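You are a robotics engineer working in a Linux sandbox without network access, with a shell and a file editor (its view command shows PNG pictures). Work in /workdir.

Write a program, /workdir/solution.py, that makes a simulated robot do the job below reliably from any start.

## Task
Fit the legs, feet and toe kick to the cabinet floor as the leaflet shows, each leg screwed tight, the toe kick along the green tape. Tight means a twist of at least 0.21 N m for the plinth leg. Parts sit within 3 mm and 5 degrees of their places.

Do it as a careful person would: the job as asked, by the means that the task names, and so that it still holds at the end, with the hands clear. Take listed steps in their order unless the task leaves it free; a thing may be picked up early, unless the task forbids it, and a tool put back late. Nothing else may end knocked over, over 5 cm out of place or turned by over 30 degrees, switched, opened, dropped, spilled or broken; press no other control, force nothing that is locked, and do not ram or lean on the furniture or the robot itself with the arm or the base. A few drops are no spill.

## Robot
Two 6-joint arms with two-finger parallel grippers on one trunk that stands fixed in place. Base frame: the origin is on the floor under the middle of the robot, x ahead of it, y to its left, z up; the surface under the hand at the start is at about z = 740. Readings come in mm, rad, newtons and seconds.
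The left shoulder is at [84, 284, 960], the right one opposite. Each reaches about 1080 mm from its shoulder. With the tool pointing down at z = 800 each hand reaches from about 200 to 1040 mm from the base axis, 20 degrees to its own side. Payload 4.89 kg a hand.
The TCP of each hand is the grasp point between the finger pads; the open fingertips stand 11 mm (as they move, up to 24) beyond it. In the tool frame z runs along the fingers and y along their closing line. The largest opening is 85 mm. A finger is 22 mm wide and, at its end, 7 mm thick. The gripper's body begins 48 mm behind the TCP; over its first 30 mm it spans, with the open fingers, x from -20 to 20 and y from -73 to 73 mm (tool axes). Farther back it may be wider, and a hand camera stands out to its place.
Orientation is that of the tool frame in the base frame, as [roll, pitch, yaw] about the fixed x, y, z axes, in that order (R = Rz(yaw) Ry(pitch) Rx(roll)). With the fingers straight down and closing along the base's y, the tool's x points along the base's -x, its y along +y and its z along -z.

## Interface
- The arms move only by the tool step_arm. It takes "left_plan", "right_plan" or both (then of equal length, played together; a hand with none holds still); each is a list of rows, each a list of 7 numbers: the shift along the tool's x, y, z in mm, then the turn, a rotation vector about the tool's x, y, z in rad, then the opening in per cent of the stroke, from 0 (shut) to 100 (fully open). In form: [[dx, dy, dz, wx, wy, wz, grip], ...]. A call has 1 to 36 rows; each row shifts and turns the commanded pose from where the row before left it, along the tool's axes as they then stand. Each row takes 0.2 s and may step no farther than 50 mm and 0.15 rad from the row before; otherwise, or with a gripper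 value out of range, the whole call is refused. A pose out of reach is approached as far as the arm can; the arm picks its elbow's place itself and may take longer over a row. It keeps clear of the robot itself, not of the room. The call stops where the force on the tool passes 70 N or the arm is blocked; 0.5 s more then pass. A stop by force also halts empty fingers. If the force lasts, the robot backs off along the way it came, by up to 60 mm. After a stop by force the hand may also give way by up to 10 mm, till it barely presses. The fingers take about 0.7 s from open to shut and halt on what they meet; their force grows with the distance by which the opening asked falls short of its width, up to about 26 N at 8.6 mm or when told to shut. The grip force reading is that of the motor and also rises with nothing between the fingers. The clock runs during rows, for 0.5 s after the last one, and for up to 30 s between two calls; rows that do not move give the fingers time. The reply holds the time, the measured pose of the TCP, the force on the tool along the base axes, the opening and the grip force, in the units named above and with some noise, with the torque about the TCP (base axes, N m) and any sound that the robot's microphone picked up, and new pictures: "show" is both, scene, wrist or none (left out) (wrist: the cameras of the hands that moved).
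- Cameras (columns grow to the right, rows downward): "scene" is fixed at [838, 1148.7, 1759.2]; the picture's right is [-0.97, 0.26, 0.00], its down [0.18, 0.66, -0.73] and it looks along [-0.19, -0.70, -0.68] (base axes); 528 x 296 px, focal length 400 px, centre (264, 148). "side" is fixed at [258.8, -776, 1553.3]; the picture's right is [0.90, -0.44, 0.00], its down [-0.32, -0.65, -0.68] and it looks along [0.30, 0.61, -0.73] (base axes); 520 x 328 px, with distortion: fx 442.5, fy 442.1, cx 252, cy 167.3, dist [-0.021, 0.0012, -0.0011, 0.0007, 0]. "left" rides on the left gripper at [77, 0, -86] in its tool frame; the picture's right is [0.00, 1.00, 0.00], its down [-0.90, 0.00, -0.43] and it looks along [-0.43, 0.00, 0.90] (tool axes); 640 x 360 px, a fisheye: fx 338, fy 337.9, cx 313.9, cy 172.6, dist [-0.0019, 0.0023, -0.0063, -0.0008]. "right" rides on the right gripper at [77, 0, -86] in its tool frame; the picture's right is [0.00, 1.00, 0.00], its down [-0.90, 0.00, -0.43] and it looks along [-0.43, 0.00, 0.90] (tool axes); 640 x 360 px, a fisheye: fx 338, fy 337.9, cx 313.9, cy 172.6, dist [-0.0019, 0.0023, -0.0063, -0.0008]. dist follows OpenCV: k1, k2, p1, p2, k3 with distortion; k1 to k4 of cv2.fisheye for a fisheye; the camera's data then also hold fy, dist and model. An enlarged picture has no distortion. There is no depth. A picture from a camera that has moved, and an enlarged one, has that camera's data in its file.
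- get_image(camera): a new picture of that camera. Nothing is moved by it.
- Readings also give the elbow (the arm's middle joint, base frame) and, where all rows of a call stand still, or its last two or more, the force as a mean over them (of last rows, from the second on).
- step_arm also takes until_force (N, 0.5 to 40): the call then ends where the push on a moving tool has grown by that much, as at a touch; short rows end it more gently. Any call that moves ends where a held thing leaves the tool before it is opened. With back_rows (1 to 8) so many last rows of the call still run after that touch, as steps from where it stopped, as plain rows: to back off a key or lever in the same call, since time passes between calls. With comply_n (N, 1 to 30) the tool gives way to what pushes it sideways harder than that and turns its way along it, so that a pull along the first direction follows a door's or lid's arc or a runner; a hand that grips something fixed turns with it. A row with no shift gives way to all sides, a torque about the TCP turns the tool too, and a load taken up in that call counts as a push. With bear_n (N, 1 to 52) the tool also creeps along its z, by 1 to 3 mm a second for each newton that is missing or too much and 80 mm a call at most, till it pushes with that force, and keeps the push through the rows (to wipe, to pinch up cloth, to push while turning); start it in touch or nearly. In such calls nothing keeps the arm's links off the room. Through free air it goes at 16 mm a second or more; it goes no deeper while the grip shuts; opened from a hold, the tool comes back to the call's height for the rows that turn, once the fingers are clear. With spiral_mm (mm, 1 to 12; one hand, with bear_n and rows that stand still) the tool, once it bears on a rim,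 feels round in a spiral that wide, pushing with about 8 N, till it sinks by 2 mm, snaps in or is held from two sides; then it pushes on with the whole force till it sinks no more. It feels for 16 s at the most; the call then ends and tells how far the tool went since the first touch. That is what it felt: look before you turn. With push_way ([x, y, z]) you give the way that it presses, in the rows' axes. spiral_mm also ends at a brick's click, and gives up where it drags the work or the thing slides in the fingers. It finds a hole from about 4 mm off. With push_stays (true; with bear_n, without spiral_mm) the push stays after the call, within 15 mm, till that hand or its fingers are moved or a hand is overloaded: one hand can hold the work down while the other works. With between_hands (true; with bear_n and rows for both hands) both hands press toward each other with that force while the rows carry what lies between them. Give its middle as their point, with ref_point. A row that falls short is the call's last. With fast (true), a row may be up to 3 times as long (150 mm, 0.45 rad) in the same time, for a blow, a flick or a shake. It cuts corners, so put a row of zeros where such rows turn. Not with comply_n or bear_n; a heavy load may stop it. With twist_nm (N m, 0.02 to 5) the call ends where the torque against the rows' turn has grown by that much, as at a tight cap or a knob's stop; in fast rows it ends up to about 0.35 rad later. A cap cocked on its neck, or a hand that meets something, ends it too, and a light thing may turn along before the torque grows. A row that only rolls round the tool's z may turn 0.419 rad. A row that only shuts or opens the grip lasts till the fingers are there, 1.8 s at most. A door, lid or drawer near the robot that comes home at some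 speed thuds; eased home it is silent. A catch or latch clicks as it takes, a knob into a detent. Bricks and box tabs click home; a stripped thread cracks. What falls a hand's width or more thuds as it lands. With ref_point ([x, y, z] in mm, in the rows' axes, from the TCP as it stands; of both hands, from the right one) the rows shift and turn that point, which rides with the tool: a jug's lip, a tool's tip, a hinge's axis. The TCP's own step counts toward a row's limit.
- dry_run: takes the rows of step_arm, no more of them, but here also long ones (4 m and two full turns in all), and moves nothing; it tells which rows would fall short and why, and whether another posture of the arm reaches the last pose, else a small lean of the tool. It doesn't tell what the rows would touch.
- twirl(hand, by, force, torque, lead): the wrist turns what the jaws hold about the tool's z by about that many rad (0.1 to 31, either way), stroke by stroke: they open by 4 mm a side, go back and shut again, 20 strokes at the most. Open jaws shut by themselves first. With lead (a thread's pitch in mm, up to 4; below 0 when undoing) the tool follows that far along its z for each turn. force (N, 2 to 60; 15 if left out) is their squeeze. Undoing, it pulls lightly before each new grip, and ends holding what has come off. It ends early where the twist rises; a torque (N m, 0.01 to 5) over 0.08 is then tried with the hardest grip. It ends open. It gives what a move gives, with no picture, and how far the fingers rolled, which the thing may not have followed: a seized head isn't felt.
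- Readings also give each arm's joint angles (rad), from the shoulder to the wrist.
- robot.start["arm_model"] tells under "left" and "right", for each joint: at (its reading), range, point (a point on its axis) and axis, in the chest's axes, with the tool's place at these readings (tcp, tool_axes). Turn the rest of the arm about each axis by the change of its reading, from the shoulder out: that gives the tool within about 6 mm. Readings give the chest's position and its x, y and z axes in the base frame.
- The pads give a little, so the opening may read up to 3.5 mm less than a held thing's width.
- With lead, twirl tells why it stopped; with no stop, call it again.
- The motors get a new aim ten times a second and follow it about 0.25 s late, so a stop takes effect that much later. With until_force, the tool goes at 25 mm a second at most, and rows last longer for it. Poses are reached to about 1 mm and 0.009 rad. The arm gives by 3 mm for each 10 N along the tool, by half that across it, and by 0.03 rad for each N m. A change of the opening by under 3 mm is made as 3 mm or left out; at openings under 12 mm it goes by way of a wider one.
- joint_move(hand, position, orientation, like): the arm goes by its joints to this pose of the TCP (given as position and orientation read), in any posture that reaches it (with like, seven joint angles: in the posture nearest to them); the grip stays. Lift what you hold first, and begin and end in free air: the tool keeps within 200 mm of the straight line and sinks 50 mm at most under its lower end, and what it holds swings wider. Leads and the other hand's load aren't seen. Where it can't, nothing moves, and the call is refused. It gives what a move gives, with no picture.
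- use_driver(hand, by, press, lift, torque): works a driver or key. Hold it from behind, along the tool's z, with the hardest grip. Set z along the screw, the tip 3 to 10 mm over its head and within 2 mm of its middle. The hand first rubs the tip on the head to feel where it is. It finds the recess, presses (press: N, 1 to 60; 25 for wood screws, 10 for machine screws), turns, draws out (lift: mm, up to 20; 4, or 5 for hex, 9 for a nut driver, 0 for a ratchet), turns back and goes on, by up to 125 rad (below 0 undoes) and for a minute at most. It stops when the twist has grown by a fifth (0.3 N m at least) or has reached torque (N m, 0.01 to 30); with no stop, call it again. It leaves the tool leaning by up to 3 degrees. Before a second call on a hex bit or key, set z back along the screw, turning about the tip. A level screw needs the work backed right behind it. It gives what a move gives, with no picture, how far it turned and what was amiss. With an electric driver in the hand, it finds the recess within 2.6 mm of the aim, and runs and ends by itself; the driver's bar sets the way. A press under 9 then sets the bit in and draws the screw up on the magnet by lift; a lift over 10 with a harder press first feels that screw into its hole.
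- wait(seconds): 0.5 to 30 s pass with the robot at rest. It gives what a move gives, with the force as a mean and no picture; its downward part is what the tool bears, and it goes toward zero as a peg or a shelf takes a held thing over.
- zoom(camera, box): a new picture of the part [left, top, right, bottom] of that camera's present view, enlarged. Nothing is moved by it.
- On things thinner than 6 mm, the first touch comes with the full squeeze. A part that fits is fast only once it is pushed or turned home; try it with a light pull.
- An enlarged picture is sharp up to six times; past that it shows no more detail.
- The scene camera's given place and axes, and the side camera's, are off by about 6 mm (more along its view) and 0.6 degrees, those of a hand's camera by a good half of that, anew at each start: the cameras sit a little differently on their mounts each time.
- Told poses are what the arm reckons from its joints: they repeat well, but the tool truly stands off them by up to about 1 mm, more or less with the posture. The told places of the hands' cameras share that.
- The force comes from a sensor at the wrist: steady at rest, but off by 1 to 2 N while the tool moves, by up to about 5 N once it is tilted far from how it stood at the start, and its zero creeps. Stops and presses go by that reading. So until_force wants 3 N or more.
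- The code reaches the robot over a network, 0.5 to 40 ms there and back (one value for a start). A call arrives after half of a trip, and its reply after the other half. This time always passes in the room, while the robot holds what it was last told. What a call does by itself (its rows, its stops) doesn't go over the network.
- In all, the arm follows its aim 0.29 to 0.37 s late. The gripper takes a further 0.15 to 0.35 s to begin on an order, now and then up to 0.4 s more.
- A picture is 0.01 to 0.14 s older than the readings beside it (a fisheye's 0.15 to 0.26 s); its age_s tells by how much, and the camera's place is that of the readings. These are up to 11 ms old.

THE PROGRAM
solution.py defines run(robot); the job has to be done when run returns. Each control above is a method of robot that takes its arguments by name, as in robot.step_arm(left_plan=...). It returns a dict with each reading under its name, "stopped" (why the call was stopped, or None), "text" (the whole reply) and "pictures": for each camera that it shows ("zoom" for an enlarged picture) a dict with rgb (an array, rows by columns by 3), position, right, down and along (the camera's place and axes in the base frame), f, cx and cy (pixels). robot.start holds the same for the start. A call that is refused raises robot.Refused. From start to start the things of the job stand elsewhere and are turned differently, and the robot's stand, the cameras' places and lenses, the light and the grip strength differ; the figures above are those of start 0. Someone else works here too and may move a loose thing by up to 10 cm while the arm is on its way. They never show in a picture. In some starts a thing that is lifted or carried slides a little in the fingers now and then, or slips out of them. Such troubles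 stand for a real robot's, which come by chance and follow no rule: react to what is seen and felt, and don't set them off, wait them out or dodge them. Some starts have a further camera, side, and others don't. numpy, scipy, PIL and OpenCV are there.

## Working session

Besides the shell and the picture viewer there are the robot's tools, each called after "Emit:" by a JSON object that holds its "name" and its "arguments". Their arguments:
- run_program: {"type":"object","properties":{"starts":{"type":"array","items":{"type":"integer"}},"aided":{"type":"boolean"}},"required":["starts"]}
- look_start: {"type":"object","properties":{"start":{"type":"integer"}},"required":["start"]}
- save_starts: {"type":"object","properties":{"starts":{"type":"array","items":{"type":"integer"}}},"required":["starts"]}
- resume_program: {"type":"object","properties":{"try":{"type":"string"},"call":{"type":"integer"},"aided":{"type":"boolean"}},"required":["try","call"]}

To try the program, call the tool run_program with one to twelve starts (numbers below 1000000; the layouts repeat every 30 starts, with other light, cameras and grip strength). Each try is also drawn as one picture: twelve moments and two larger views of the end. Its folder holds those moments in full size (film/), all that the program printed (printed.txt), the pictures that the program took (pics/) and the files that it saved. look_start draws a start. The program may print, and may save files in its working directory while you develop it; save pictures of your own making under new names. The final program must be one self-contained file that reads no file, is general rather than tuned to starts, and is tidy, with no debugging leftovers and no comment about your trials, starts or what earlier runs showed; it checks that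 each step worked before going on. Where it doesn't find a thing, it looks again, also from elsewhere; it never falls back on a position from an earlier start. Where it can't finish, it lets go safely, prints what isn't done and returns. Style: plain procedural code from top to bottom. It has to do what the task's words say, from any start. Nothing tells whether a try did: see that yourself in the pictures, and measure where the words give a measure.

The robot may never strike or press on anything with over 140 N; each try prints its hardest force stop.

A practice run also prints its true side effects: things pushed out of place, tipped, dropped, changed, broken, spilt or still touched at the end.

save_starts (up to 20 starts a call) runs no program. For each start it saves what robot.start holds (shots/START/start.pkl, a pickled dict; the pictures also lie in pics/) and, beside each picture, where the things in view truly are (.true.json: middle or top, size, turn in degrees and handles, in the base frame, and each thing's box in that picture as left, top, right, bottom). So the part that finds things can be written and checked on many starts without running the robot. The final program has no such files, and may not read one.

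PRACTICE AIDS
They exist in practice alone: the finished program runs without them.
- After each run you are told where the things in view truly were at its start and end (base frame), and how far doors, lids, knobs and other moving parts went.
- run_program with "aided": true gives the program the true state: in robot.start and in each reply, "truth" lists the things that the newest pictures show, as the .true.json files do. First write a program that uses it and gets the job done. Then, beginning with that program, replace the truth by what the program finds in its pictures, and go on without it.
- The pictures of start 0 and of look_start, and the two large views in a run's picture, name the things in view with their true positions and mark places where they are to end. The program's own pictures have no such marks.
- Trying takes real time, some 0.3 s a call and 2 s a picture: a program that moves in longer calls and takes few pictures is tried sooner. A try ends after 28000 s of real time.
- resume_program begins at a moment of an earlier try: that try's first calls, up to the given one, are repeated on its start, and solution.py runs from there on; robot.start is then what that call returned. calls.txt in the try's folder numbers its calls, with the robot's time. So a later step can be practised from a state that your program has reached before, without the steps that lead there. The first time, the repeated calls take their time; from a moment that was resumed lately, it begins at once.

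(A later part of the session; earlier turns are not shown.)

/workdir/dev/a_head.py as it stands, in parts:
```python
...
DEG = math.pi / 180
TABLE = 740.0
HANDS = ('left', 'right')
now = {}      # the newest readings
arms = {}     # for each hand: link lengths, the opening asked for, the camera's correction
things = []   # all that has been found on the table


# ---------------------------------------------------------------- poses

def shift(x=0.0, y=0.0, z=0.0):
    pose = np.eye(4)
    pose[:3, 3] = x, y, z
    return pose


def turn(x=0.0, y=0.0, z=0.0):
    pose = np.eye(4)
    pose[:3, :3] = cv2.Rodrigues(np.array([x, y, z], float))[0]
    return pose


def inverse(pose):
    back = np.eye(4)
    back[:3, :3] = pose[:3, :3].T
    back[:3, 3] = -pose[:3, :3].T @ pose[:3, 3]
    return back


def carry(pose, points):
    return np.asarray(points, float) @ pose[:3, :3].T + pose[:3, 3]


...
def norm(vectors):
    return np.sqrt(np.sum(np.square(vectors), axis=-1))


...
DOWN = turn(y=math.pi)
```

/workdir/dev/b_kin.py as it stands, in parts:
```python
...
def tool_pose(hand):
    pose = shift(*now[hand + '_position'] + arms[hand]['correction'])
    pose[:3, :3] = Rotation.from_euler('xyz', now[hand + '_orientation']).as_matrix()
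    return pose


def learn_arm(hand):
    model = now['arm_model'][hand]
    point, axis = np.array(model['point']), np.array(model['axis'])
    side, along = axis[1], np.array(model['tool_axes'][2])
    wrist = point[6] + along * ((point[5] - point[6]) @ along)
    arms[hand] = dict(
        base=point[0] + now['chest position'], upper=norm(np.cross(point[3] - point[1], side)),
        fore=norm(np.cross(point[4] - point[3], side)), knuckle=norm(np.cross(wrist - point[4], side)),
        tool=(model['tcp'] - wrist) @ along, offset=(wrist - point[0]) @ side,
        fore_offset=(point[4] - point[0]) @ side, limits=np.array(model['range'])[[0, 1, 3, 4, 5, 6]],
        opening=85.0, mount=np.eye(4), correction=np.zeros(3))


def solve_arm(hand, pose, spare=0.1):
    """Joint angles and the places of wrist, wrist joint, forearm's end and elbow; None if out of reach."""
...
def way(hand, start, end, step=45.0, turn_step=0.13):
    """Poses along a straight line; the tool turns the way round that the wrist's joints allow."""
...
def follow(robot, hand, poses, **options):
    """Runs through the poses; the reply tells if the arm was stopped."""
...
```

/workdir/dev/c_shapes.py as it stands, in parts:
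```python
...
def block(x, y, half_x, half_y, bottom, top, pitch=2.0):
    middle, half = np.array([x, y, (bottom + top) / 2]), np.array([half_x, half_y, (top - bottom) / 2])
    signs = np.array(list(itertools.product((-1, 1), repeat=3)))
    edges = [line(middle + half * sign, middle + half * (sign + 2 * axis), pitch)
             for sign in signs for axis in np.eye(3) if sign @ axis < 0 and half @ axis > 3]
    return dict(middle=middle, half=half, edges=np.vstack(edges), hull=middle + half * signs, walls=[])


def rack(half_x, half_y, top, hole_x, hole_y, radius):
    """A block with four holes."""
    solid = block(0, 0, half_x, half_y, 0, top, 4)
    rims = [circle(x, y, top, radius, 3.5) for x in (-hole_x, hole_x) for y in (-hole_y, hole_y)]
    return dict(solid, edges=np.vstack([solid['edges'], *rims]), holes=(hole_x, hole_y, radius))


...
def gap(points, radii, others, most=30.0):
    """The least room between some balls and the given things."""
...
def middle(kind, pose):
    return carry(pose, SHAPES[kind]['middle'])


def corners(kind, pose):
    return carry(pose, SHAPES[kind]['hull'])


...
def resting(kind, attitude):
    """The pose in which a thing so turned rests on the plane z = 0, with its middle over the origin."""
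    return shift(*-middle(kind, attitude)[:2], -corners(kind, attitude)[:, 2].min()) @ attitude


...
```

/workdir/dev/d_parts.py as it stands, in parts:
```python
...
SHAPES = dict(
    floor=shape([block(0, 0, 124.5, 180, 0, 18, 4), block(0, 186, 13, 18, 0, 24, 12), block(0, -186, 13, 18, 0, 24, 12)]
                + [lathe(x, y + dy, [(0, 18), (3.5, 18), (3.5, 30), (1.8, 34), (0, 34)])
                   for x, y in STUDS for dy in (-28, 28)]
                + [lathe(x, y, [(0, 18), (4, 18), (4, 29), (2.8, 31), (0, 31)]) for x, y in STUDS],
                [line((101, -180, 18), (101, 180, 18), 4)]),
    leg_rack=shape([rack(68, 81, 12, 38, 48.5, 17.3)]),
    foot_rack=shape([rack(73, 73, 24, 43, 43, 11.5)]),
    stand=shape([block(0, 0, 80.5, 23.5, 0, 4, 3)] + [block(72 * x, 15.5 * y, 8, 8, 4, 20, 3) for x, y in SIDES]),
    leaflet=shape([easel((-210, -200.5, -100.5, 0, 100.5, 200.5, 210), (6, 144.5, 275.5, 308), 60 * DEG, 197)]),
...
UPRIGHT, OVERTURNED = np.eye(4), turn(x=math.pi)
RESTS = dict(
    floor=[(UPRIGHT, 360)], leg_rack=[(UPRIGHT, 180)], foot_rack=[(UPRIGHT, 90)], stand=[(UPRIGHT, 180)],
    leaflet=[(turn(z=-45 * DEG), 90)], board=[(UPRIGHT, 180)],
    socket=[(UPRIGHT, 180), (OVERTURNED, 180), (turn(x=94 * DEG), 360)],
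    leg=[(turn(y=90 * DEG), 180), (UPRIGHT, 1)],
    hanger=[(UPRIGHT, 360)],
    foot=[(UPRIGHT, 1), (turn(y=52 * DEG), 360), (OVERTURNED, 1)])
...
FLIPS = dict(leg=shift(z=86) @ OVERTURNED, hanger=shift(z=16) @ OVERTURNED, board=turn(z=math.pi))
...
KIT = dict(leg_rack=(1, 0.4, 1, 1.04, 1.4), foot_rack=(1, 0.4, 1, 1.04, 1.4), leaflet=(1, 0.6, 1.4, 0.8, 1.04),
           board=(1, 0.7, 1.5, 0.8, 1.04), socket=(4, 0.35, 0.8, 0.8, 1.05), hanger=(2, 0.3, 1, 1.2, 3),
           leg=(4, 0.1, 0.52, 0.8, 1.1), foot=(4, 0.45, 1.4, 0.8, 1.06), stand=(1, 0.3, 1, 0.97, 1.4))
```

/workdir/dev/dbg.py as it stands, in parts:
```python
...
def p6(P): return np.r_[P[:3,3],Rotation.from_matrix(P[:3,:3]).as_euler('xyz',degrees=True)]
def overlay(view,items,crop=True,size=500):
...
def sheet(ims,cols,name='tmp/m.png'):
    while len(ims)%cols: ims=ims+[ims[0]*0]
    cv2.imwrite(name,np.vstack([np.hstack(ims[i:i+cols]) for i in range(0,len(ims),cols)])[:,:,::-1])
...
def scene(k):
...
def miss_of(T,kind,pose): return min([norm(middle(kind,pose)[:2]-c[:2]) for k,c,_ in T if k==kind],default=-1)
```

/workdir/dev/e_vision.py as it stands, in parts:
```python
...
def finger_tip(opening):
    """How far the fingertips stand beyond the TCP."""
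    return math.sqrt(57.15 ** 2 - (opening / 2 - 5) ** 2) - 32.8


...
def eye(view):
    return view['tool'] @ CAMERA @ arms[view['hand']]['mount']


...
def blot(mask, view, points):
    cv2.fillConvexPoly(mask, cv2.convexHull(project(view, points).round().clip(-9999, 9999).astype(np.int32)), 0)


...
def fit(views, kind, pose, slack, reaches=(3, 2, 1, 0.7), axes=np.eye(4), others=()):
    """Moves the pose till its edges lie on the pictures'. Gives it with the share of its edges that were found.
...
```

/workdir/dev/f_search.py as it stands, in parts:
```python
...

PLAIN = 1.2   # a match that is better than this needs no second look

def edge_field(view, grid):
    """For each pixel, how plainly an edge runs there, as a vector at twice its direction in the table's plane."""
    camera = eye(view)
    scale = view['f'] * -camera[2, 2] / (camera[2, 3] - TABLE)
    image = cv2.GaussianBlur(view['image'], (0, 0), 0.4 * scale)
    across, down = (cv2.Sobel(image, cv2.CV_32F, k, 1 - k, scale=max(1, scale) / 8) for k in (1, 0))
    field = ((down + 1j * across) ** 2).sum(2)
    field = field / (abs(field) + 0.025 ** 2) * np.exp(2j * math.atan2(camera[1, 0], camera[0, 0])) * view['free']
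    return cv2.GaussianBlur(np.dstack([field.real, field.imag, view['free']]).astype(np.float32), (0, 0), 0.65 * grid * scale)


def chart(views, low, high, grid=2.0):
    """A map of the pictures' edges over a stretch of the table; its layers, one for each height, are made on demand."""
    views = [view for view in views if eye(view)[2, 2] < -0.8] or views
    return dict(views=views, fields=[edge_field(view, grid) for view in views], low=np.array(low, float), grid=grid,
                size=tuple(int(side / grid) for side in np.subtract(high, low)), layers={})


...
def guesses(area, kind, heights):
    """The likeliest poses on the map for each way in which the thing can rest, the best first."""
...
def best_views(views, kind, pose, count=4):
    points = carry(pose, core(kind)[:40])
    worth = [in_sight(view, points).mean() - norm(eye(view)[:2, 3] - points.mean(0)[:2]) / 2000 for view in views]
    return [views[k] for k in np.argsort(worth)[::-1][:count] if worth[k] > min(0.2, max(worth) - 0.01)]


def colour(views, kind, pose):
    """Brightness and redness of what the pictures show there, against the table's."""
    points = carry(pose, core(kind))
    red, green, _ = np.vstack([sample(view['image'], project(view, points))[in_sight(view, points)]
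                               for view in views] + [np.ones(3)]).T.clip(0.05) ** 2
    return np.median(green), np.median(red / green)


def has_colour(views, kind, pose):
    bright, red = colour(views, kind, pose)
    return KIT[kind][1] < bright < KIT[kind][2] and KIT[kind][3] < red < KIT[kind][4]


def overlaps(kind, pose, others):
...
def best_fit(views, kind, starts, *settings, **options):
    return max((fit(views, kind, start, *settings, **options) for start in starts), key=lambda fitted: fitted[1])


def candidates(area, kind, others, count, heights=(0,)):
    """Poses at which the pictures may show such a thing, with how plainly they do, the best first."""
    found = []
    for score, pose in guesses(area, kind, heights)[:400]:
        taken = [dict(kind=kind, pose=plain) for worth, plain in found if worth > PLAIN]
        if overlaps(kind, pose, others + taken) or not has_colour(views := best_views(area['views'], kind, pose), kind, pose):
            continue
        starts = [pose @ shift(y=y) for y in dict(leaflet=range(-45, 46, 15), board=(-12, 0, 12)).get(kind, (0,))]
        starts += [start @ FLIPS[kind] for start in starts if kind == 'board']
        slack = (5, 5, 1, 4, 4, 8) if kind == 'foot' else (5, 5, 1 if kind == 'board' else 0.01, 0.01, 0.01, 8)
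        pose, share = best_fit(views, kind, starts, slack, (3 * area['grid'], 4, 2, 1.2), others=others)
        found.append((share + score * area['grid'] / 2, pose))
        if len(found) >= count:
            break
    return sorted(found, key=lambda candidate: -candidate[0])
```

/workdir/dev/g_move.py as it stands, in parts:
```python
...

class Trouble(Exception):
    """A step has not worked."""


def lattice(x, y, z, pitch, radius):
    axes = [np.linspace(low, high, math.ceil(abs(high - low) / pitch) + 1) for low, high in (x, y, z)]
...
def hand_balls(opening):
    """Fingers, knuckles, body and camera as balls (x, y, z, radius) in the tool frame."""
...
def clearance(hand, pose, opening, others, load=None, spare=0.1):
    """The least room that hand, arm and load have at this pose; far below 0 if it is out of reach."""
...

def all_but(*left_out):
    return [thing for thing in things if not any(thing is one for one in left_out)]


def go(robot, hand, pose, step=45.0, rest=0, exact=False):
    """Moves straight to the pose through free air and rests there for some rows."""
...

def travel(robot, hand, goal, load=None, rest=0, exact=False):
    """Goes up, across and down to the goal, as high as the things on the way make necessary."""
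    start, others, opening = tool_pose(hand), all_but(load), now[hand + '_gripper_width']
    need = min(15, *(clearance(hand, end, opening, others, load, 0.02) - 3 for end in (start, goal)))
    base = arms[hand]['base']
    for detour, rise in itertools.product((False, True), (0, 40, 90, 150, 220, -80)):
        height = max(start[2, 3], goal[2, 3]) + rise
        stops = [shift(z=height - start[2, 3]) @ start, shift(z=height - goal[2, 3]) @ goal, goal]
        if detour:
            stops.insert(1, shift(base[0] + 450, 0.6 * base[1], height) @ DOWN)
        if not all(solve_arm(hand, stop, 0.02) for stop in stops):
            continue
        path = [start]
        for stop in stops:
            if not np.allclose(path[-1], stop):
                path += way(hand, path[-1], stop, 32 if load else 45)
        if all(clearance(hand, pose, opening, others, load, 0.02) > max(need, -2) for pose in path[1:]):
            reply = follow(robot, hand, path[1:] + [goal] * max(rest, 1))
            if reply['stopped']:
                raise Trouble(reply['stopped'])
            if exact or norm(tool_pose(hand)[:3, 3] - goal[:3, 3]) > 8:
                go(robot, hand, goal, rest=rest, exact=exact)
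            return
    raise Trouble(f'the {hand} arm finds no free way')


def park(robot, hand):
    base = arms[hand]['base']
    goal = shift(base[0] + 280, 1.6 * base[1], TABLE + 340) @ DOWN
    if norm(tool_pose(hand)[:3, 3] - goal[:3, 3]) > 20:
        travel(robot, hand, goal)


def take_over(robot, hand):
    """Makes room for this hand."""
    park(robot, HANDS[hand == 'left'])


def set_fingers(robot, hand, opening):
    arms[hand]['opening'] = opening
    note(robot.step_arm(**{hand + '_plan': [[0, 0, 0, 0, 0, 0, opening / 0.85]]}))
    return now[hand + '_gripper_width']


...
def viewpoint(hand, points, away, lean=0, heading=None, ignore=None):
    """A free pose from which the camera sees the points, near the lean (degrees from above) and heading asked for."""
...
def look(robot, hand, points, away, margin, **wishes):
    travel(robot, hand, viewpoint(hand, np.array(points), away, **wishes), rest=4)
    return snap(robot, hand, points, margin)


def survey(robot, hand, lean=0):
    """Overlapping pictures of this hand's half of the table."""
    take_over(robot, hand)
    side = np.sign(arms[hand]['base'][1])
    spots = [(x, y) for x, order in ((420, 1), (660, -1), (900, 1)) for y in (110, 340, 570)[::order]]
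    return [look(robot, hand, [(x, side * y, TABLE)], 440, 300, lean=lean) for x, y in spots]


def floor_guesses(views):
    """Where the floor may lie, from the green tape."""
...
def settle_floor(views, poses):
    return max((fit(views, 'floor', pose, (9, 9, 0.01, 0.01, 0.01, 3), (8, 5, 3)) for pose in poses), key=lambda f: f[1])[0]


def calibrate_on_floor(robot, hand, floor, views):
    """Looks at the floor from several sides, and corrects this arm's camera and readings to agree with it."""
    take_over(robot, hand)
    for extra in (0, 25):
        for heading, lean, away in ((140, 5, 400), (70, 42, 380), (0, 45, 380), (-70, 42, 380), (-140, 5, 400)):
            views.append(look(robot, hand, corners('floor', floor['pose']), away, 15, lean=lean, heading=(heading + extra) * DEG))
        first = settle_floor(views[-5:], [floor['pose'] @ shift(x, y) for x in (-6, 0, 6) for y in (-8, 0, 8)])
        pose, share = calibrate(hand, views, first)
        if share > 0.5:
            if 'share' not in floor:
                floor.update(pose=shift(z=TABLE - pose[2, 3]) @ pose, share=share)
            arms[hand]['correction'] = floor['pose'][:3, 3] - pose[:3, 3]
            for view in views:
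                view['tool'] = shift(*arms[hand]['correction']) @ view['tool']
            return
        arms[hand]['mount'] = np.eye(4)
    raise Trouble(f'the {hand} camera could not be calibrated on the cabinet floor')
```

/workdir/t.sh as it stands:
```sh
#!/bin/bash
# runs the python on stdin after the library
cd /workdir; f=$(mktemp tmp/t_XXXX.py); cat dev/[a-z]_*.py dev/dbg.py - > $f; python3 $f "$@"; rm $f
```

```bash
cd /workdir && python3 - <<'E'
s=open('dev/d_parts.py').read()
s=s.replace("rack(68, 81, 12, 38, 48.5, 17.3)","rack(67.5, 79.5, 14, 37.5, 47.5, 17.2)").replace("rack(73, 73, 24, 43, 43, 11.5)","rack(72.5, 72.5, 26, 42.5, 42.5, 11)")
s=s.replace("block(0, 0, 80.5, 23.5, 0, 4, 3)] + [block(72 * x, 15.5 * y, 8, 8, 4, 20, 3)","block(0, 0, 80.5, 24, 0, 4, 3)] + [block(70.5 * x, 15.7 * y, 8.3, 8.3, 4, 21.5, 3)")
s=s.replace("    hanger=[(UPRIGHT, 360)],","    hanger=[(UPRIGHT, 360), (turn(x=90 * DEG) @ turn(z=-20.7 * DEG), 360)],")
s=s.replace("socket=[(UPRIGHT, 180), (OVERTURNED, 180), (turn(x=94 * DEG), 360)]","socket=[(UPRIGHT, 180), (turn(x=94 * DEG), 360), (OVERTURNED, 180)]")
s=s.replace("leg=[(turn(y=90 * DEG), 180), (UPRIGHT, 1)]","leg=[(UPRIGHT, 1), (turn(y=90 * DEG), 180)]")
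s=s.replace("    floor=[(UPRIGHT, 360)], leg_rack","    leg_rack")
s+='''
# For each part: its width between the pads, the stretch of its wall that they may bear on, the heights at which the
# tool's axis may cross its own, and how far the fingertips may reach past that point.
HOLDS = dict(socket=(42.6, (6, 27), (19,), (12, 9, 6.5, 5)), leg=(32, (2, 86), (62, 43, 74, 24, 12), (8, 4, 0)),
             hanger=(42.6, (0, 16), (14, 2), (11.5, 9, 7, 5)), board=(12.8, (0, 100), (88,), (18,)),
             foot=(50, (21, 32), (26, 31), (10, 6)))

# For each part, in the leaflet's order: the height of its place over the floor's top, and how deep it slides in.
PLACES = dict(socket=(0, 16), leg=(5, 22), hanger=(27, 64), board=(0, 16), foot=(70, 21))
THREAD = 5.0   # how far a leg sinks as it is screwed on
'''
open('dev/d_parts.py','w').write(s)

s=open('dev/f_search.py').read()
s=s.replace('''    field = field / (abs(field) + 0.025 ** 2) * np.exp(2j * math.atan2(camera[1, 0], camera[0, 0])) * view['free']
    return cv2.GaussianBlur(np.dstack([field.real, field.imag, view['free']]).astype(np.float32), (0, 0), 0.65 * grid * scale)
''','''    free = view['free'].copy()
    for wall in every('wall'):
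        beside = carry(inverse(wall['pose']), camera[:3, 3])[1]
        blot(free, view, carry(wall['pose'], list(itertools.product((-15, 60), (beside - 400, beside + 400), (0,)))))
    field = field / (abs(field) + 0.025 ** 2) * np.exp(2j * math.atan2(camera[1, 0], camera[0, 0])) * free
    return cv2.GaussianBlur(np.dstack([field.real, field.imag, free]).astype(np.float32), (0, 0), 0.65 * grid * scale)
''')
s=s.replace("found.append((share + score * area['grid'] / 2, pose))","found.append((share + score, pose))")
s=s.replace("PLAIN = 1.2 ","PLAIN = 1.15 ")
open('dev/f_search.py','w').write(s)

s=open('dev/a_head.py').read()
s=s.replace('''things = []   # all that has been found on the table
''','''things = []   # all that has been found on the table


class Trouble(Exception):
    """A step has not worked."""


def every(kind):
    return [thing for thing in things if thing['kind'] == kind]


def all_but(left_out):
    return [thing for thing in things if thing is not left_out]
''')
s=s.replace("the opening asked for, the camera's correction","the opening asked for, what it holds, its calibration")
open('dev/a_head.py','w').write(s)
s=open('dev/b_kin.py').read()
s=s.replace("opening=85.0, mount","opening=85.0, load=None, mount")
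open('dev/b_kin.py','w').write(s)

s=open('dev/g_move.py').read()
s=s.replace('''class Trouble(Exception):
    """A step has not worked."""


''','')
s=s.replace('''def all_but(*left_out):
    return [thing for thing in things if not any(thing is one for one in left_out)]


''','')
i=s.index('def travel('); j=s.index('def park(')
s=s[:i]+'''def within_reach(hand, pose):
    """The pose, drawn toward the arm's base as far as need be; None if that doesn't help."""
    inward = arms[hand]['base'][:2] - pose[:2, 3]
    nearer = (shift(*inward * far / norm(inward)) @ pose for far in range(0, 200, 20))
    return next((one for one in nearer if solve_arm(hand, one, 0.05)), None)


def travel(robot, hand, goal, rest=1):
    """Goes up, across and down to the goal, as high as the things on the way make necessary."""
    load, base = arms[hand]['load'], arms[hand]['base']
    start, others, opening = tool_pose(hand), all_but(load), now[hand + '_gripper_width']
    tight = [(end, clearance(hand, end, opening, others, load, 0) - 3) for end in (start, goal)]

    def free(pose):
        need = min(15, *(room + 0.1 * norm(pose[:2, 3] - end[:2, 3]) for end, room in tight))
        return clearance(hand, pose, opening, others, load, 0.02) > need

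    for detour, rise in itertools.product((False, True), (0, 30, 60, 100, 150, 220, -80)):
        height = max(start[2, 3], goal[2, 3]) + rise
        stops = [within_reach(hand, shift(z=max(height - end[2, 3], 0)) @ end) for end in (start, goal)] + [goal]
        if detour:
            stops.insert(1, shift(base[0] + 450, 0.6 * base[1], height) @ DOWN)
        if any(stop is None for stop in stops):
            continue
        path = [start]
        for stop in stops:
            if not np.allclose(path[-1], stop):
                path += way(hand, path[-1], stop, 32 if load else 45)
        if all(free(pose) for pose in path[1:]):
            reply = follow(robot, hand, path[1:] + [goal] * rest)
            if reply['stopped']:
                raise Trouble(reply['stopped'])
            if norm(tool_pose(hand)[:3, 3] - goal[:3, 3]) > 8:
                go(robot, hand, goal, rest=rest)
            return
    raise Trouble(f'the {hand} arm finds no free way')


'''+s[j:]
s=s.replace('''    travel(robot, hand, viewpoint(hand, np.array(points), away, **wishes), rest=4)
''','''    take_over(robot, hand)
    travel(robot, hand, viewpoint(hand, np.array(points), away, **wishes), rest=4)
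    if arms[hand]['opening'] < 85:
        set_fingers(robot, hand, 85)
''')
s=s.replace('''def survey(robot, hand, lean=0):
    """Overlapping pictures of this hand's half of the table."""
    take_over(robot, hand)
''','''def survey(robot, hand, lean=0):
    """Overlapping pictures of this hand's half of the table."""
''')
s=s.replace('''to agree with it."""
    take_over(robot, hand)
''','''to agree with it."""
''')
s=s.replace('''    return max((fit(views, 'floor', pose, (9, 9, 0.01, 0.01, 0.01, 3), (8, 5, 3)) for pose in poses), key=lambda f: f[1])[0]''','''    return best_fit(views, 'floor', poses, (9, 9, 0.01, 0.01, 0.01, 3), (8, 5, 3))[0]''')
open('dev/g_move.py','w').write(s)
E
cat > dev/h_stock.py <<'E'


# ---------------------------------------------------------------- taking stock

def nearest_hand(point):
    return min(HANDS, key=lambda hand: norm(arms[hand]['base'][:2] - point[:2]))


def bearing(vector):
    return math.atan2(vector[1], vector[0])


def inspect(robot, part, hand=None):
    """Looks closely at a thing from two sides and corrects its pose; False if it isn't there."""
    kind, pose = part['kind'], part['pose']
    hand = hand or nearest_hand(middle(kind, pose))
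    outward = bearing(middle(kind, pose) - arms[hand]['base'])
    headings = [outward - 50 * DEG, outward + 50 * DEG]
    if kind == 'board' or abs(pose[2, 2]) < 0.3:
        axis = pose[:3, 0 if kind == 'board' else 2]
        headings = [bearing(axis), bearing(-axis)]
    away = max(250, 2.1 * SHAPES[kind]['half'].max())
    views = [look(robot, hand, corners(kind, pose), away, 15, lean=32, heading=heading, ignore=part) for heading in headings]
    others, slack = all_but(part), (4, 4, 2, 3, 3, 6)
    starts = [shift(x, y) @ pose for x, y in ((0, 0), (6, 0), (-6, 0), (0, 6), (0, -6))]
    pose, share = best_fit(views, kind, starts, slack, (6, 4, 2, 1.2), others=others)
    starts = [pose, pose @ FLIPS[kind]] if kind in FLIPS else [pose]
    pose, share = best_fit(views, kind, starts, slack, (1.5, 1, 0.7), others=others)
    if share < 0.5 or not has_colour(views, kind, pose):
        return False
    part['pose'] = pose
    return True


def missing(kind):
    return KIT[kind][0] - len(every(kind))


def find(robot, area, kinds, heights=(0,)):
    """Adds the things of these kinds that the map shows; doubtful ones get a closer look."""
    found = [(worth, kind, pose) for kind in kinds if missing(kind)
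             for worth, pose in candidates(area, kind, things, missing(kind) + 4, heights)]
    for worth, kind, pose in sorted(found, key=lambda candidate: -candidate[0]):
        if missing(kind) and worth > 0.6 and not overlaps(kind, pose, things):
            thing = dict(kind=kind, pose=pose)
            if worth > PLAIN or kind not in PLACES or inspect(robot, thing) and not overlaps(kind, thing['pose'], things):
                things.append(thing)


def find_fixtures(robot, views):
    floor = every('floor')[0]['pose']
    find(robot, chart(views, floor[:2, 3] + (130, -600), floor[:2, 3] + (600, 600), 4), ['leaflet'])
    if every('leaflet') and not every('wall'):
        back = carry(inverse(floor), corners('leaflet', every('leaflet')[0]['pose']))[:, 0].max()
        wall, share = best_fit([view for view in views if eye(view)[0, 3] > 750], 'wall',
                               [floor @ shift(back + x) for x in range(0, 100, 12)], (9, 0.01, 0.01, 0.01, 0.01, 0.5),
                               (7, 4, 2), others=things)
        things.append(dict(kind='wall', pose=wall @ shift(-8) if share > 0.5 else floor @ shift(back)))
    find(robot, chart(views, *WORKTOP, 4), ['leg_rack', 'foot_rack'])


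def find_parts(robot, views, heights=(0,)):
    find(robot, chart(views, *WORKTOP, 4), ['board'], (*heights, 4))
    area = chart(views, *WORKTOP)
    find(robot, area, ['hanger', 'leg'], heights)
    find(robot, area, ['socket', 'foot'], (*heights, 6))
    for board in every('board'):
        if missing('stand') and board['pose'][2, 3] > TABLE + 2:
            under = shift(*board['pose'][:2, 3], TABLE) @ turn(z=bearing(board['pose'][:, 1]))
            pose, _ = best_fit(best_views(views, 'stand', under, 6), 'stand', [under @ shift(x) for x in range(-40, 41, 10)],
                               (2, 2, 0.01, 0.01, 0.01, 1), (5, 3, 2, 1.2), others=things)
            things.append(dict(kind='stand', pose=pose))
    find(robot, area, ['stand'])


def take_stock(robot):
    seen = {hand: survey(robot, hand) for hand in HANDS}
    views = seen['left'] + seen['right']
    floor = dict(kind='floor', pose=settle_floor(views, floor_guesses(views)))
    things.append(floor)
    for hand in HANDS[::-1]:
        calibrate_on_floor(robot, hand, floor, seen[hand])
    views = seen['left'] + seen['right']
    for lean in (0, 15):
        if lean and any(missing(kind) for kind in KIT):
            views += survey(robot, 'left', lean) + survey(robot, 'right', lean)
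        find_fixtures(robot, views)
        find_parts(robot, views)


def find_again(robot, kind, spot):
    """Seeks a part that has been moved or has fallen: first around this spot, then all over the table."""
    spot = np.array([*spot[:2], TABLE])
    hand = nearest_hand(spot)
    outward = bearing(spot - arms[hand]['base'])
    if kind != 'board':
        views = [look(robot, hand, [spot], 340, 300, lean=15, heading=outward + aside * DEG) for aside in (-110, 0, 110)]
        find(robot, chart(views, spot[:2] - 190, spot[:2] + 190), [kind], (0, 6, 16, 24))
    for lean in (8, 20):
        if any(missing(one) for one in PLACES):
            views = survey(robot, 'left', lean) + survey(robot, 'right', lean)
            things[:] = [thing for thing in things if thing['kind'] not in PLACES or 'place' in thing or still_there(views, thing)]
            find_parts(robot, views, (0, 16, 24))


def still_there(views, part):
    kind, pose = part['kind'], part['pose']
    views = best_views(views, kind, pose)
    return has_colour(views, kind, pose) and fit(views, kind, pose, (1, 1, 1, 1, 1, 1), (2, 1.2), others=all_but(part))[1] > 0.55
E
cat > dev/i_plan.py <<'E'


# ---------------------------------------------------------------- choosing a grip

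HOVER = 45.0


@functools.lru_cache(None)
def grips(kind):
    """The ways to hold a part, as tool poses in its own frame, and the length of wall on which the pads then bear."""
    width, wall, heights, depths = HOLDS[kind]
    tip, axis = finger_tip(width), [(0, 0, z) for z in np.arange(*wall, 0.5)]
    yaws = np.array([turn(z=yaw * DEG) for yaw in ((90, 270) if kind == 'board' else range(0, 360, 5 if kind == 'leg' else 10))])
    tools, bearings = [], []
    for height, depth, tilt in itertools.product(heights, depths, range(-180, 180, 15)):
        tool = shift(z=height) @ turn(y=tilt * DEG) @ DOWN @ shift(z=depth - tip)
        x, _, z = carry(inverse(tool), axis).T
        length = 0.5 * np.sum((abs(x) < 10) & (z < tip - 1) & (z > tip - 36))
        if length >= 4:
            tools.append(yaws @ tool)
            bearings += [length] * len(yaws)
    return np.vstack(tools), np.array(bearings)


def above(tool, height):
    """The tool's pose, raised in the plane of its pads."""
    up = (0, 0, 1) - tool[2, 1] * tool[:3, 1]
    return shift(*up * height / norm(up)) @ tool


def awkwardness(tools):
    """A cost that grows as the tool leans and as its closing line leaves the level."""
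    lean, slant = np.arccos((-tools[..., 2, 2]).clip(-1, 1)) / DEG, np.arcsin(abs(tools[..., 2, 1]).clip(0, 1)) / DEG
    return np.where((lean < 78) & (slant < 27), (lean / 45) ** 2 + (slant / 14) ** 2, np.inf)


def finger_room(hand, kind, tool, rise, others):
    """A cost for the lack of room at this pose and on the way down to it, and the best opening."""
    width, best = HOLDS[kind][0], (np.inf, 0)
    if not solve_arm(hand, above(tool, rise)) or (shut := clearance(hand, tool, width, others)) < 0.7:
        return best
    for cost, extra in ((0, 18), (0.4, 10), (1.3, 5)):
        if cost + 4 / shut < best[0]:
            rooms = [clearance(hand, above(tool, height), width + extra, others) for height in (0, rise / 3, rise)]
            if min(rooms) > 0.7:
                best = min(best, (cost + 4 / min(shut, *rooms) + 4 / min(rooms[1:]), width + extra))
    return best


def twins(kind, grip):
    """Turns of a part about its own axis that make no difference."""
    if kind in ('leg', 'foot'):
        return np.array([turn(z=yaw * DEG - bearing(grip[:, 1])) for yaw in range(0, 360, 30)])
    return np.array([UPRIGHT, turn(z=math.pi)] if kind == 'socket' else [UPRIGHT])


def plan_move(part, ends, rise=HOVER):
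    """The easiest way to take a part from where it lies to one of these poses; None if there is none."""
    kind, others, known = part['kind'], all_but(part), {}
    tools, bearings = grips(kind)
    costs = awkwardness(part['pose'] @ tools) + 10 / bearings.clip(0, 20)
    least = np.min([(np.arccos((-tools[:, 2, 2]).clip(-1, 1)) - math.acos(min(end[2, 2], 1))) ** 2 for end in ends], 0) / (45 * DEG) ** 2
    fingers, best = hand_balls(round(HOLDS[kind][0] + 3)), dict(cost=30)
    for number in np.argsort(costs + least):
        grip = tools[number]
        if costs[number] + least[number] + 2 >= best['cost']:
            break
        if gap(carry(part['pose'] @ grip, fingers[:, :3]), fingers[:, 3], [part]) < 1.2:
            continue
        for hand in HANDS:
            cramped, opening = finger_room(hand, kind, part['pose'] @ grip, HOVER, others)
            so_far = costs[number] + cramped + 0.5 * (hand != nearest_hand(part['pose'][:3, 3]))
            if so_far + least[number] + 0.5 >= best['cost']:
                continue
            goals = (np.array(ends)[:, None] @ twins(kind, grip)).reshape(-1, 4, 4)
            for goal, cost in zip(goals, so_far + awkwardness(goals @ grip)):
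                if cost + 0.5 < best['cost']:
                    key = hand, (goal @ grip + 1e-4).round(2).tobytes()
                    if key not in known:
                        known[key] = finger_room(hand, kind, goal @ grip, rise, others)
                    if cost + known[key][0] < best['cost']:
                        best = dict(cost=cost + known[key][0], hand=hand, grip=grip, opening=opening, end=goal,
                                    release=known[key][1], rise=rise)
    return best if 'hand' in best else None


def free_spots(part, count=3):
    """Roomy spots within easy reach, on the stretch of table that the things found have shown to be there."""
    floor, size = every('floor')[0]['pose'], SHAPES[part['kind']]['half'].max()
    spots = [np.array([x, y, TABLE + 10]) for x in range(360, 860, 25) for y in range(-600, 601, 25)
             if cv2.pointPolygonTest(now['table'], (x, y), True) > 20]
    worth = [min(gap(spot[None], size, all_but(part), 200), 60) - 0.04 * norm(spot - floor[:3, 3]) - 0.03 * spot[0]
             for spot in spots]
    return [spots[k][:2] for k in np.argsort(worth)[::-1][:count]]


def plan_aside(part):
    """A way to set the part down on a free spot: upright, or else on its side with its top toward the robot."""
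    kind = part['kind']
    for attitude, period in RESTS[kind][:2]:
        poses = [turn(z=yaw * DEG) @ resting(kind, attitude) for yaw in range(0, 360 if period > 1 else 1, 30)]
        plan = plan_move(part, [shift(*spot, TABLE) @ pose for spot in free_spots(part) for pose in poses
                                if pose[2, 2] > 0.99 or pose[0, 2] < -0.6])
        if plan:
            return plan
    return None
E
python3 - <<'E'
s=open('/workdir/dev/f_search.py').read()
s=s.replace("PLAIN = 1.15 ","WORKTOP = (230, -790), (1150, 790)   # the stretch of table that the arms reach\nPLAIN = 1.15 ")
s=s.replace("def chart(views, low, high, grid=2.0)","def chart(views, low, high, grid=2.5)")
open('/workdir/dev/f_search.py','w').write(s)
E
cat > tmp/d1.py <<'E'
def inspect(robot,part,hand=None):
    ok=miss_of(T,part['kind'],part['pose'])<8; print('[insp',part['kind'],ok,end='] '); return ok
for k in map(int,sys.argv[1:]):
    V,T=scene(k); t0=time.time(); F=things[0]['pose']; print(k,end=' ')
    find_fixtures(None,V); find_parts(None,V)
    print({k:missing(k) for k in KIT if missing(k)},[(t['kind'],round(m,1)) for t in things if (m:=miss_of(T,t['kind'],t['pose']))>3.2],p6(inverse(F)@things[1]['pose'])[[0,1,5]].round(),round(time.time()-t0),flush=True)
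    pickle.dump(things,open(f'tmp/things{k}.pkl','wb'))
E
export OMP_NUM_THREADS=1; time (./t.sh $(seq 0 14) < tmp/d1.py > tmp/o1 & ./t.sh $(seq 15 29) < tmp/d1.py > tmp/o2; wait); cat tmp/o1 tmp/o2
```

```text
0 [insp board True] {} [('leg_rack', np.float64(3.5))] [271.   9.  -0.] 37
1 [insp board True] {} [] [232.  43.   0.] 36
2 [insp board True] [insp foot True] {} [] [219. -16.   3.] 36
3 [insp board True] {} [] [236.  -4.  -3.] 35
4 [insp board True] {} [] [241.  -8.  -1.] 39
5 [insp board True] [insp foot True] {} [] [234.   6.  -2.] 37
6 [insp board True] {} [] [230. 143.  -9.] 37
7 [insp board True] [insp leg True] {} [] [261. -28.   2.] 38
8 [insp board True] {} [] [266. -32.   3.] 38
9 [insp board False] [insp board False] [insp board False] [insp board False] {'board': 1} [] [263.  50.  -4.] 38
10 [insp board True] [insp foot True] {} [] [262. -22.  -2.] 40
11 [insp board True] {} [] [263.  48.   1.] 38
12 [insp board True] [insp socket True] {} [] [265.  88.  -0.] 37
13 [insp board True] [insp leg True] {} [] [270. -15.   2.] 38
14 [insp board True] {} [] [275.  -2.   0.] 39
15 [insp board True] {} [] [258.   4.   2.] 37
16 [insp board False] [insp board False] [insp board False] [insp board False] {'board': 1} [] [264.  11.  -1.] 40
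17 {} [] [269.  -4.   0.] 35
18 [insp board True] {} [] [274.   3.  -1.] 35
19 [insp board True] {} [] [242. -75.   1.] 37
20 [insp board True] {} [] [259.  24.  -3.] 37
21 [insp board True] {} [] [255.  -9.   1.] 37
22 {} [] [265.  -9.  -3.] 40
23 [insp board True] {} [] [261.  80.  -5.] 36
24 [insp board True] {} [] [269. -72.   0.] 38
25 [insp board True] {} [] [234.  -9.   9.] 35
26 [insp board True] {} [] [267.   7.   2.] 36
27 [insp board False] [insp board False] [insp board False] [insp board False] [insp board False] {'board': 1} [] [254.  52.   0.] 38
28 [insp board True] [insp socket True] {'foot': 1} [] [239.  17.   6.] 38
29 [insp board True] {} [] [264.  16.  -3.] 38
real	9m25.001s
user	18m34.404s
sys	0m1.219s
```

```bash
cd /workdir && ./t.sh <<'E'
ims=[]
for k,kind in ((9,'board'),(16,'board'),(27,'board'),(28,'foot')):
    V,T=scene(k); things[:]=pickle.load(open(f'tmp/things{k}.pkl','rb'))
    if kind=='board':
        c,t=[(c,t) for kk,c,t in T if kk==kind][0]; P=shift(*c[:2],740)@turn(z=(t['yaw']+90)*DEG)@shift(9)
        area=chart(V,*WORKTOP,4); G=guesses(area,kind,(0,4)); G=[g for g in G[:100] if not overlaps(kind,g[1],things[:5])]
        print(k,[(round(float(s),2),round(miss_of(T,kind,Q))) for s,Q in G[:14]],[(round(w,2),middle(kind,Q).round()[:2]) for w,Q in candidates(area,kind,things[:5],5,(0,4))])
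    else:
        c=[c for kk,c,t in T if kk==kind and min(norm(middle(kind,f['pose'])-c) for f in every(kind))>9][0]; P=shift(*c[:2],740)
        print(c,[(t['kind'],t['pose'][:3,3]) for t in things if overlaps(kind,P,[t])])
        area=chart(V,c[:2]-60,c[:2]+60); print([(s,Q[:3,3]) for s,Q in guesses(area,kind,(0,))[:3]])
    B=best_views(area['views'],kind,P,4); print(fit(B,kind,P,(3,3,1,1,1,3),(4,2,1.2),others=things)[1],colour(B,kind,P))
    ims+=[overlay(v,[(kind,P)],True,330) for v in (B*4)[:4]]
sheet(ims,4)
E
```

```text
9 [(0.21, 516), (0.19, 463), (0.18, 463), (0.18, 1296), (0.18, 1293), (0.18, 1297), (0.18, 1293), (0.18, 27), (0.18, 51), (0.17, 51), (0.17, 31), (0.17, 1290), (0.17, 1290), (0.16, 843)] [(np.float64(0.64), array([ 558., -655.])), (np.float64(0.63), array([ 542., -656.])), (np.float64(0.61), array([ 523., -654.])), (np.float64(0.6), array([ 522., -655.])), (np.float64(0.48), array([805., 147.]))]
0.9088290333747864 (np.float64(0.9492943410794261), np.float64(0.9717446353383598))
16 [(0.22, 558), (0.21, 592), (0.21, 497), (0.2, 1289), (0.2, 1286), (0.18, 689), (0.18, 59), (0.18, 1279), (0.18, 22), (0.18, 1280), (0.17, 59), (0.17, 31), (0.17, 1281), (0.17, 17)] [(np.float64(0.92), array([ 726., -579.])), (np.float64(0.86), array([871.,   1.])), (np.float64(0.79), array([870., -21.])), (np.float64(0.65), array([851., -89.])), (np.float64(0.58), array([871., 116.]))]
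0.8922308683395386 (np.float64(1.132975946419407), np.float64(0.9427549581080341))
27 [(0.23, 853), (0.23, 555), (0.23, 857), (0.23, 555), (0.22, 923), (0.22, 923), (0.22, 508), (0.22, 512), (0.2, 649), (0.2, 649), (0.19, 631), (0.19, 18), (0.19, 26), (0.19, 727)] [(np.float64(0.72), array([898., 211.])), (np.float64(0.7), array([898., 195.])), (np.float64(0.65), array([915., 267.])), (np.float64(0.63), array([898., 291.])), (np.float64(0.62), array([950.,  60.]))]
0.9144290685653687 (np.float64(1.0319687972014435), np.float64(0.9623240742381886))
[ 574. -167.  757.] []
[(np.float64(0.3473480224609375), array([ 575.2 , -154.01,  746.77])), (np.float64(0.20483880207456392), array([ 566.33, -179.5 ,  740.  ])), (np.float64(0.19311595492892794), array([ 576.33, -169.5 ,  774.  ]))]
0.20526795089244843 (np.float64(0.8188666894411121), np.float64(1.0121462179245908))
```

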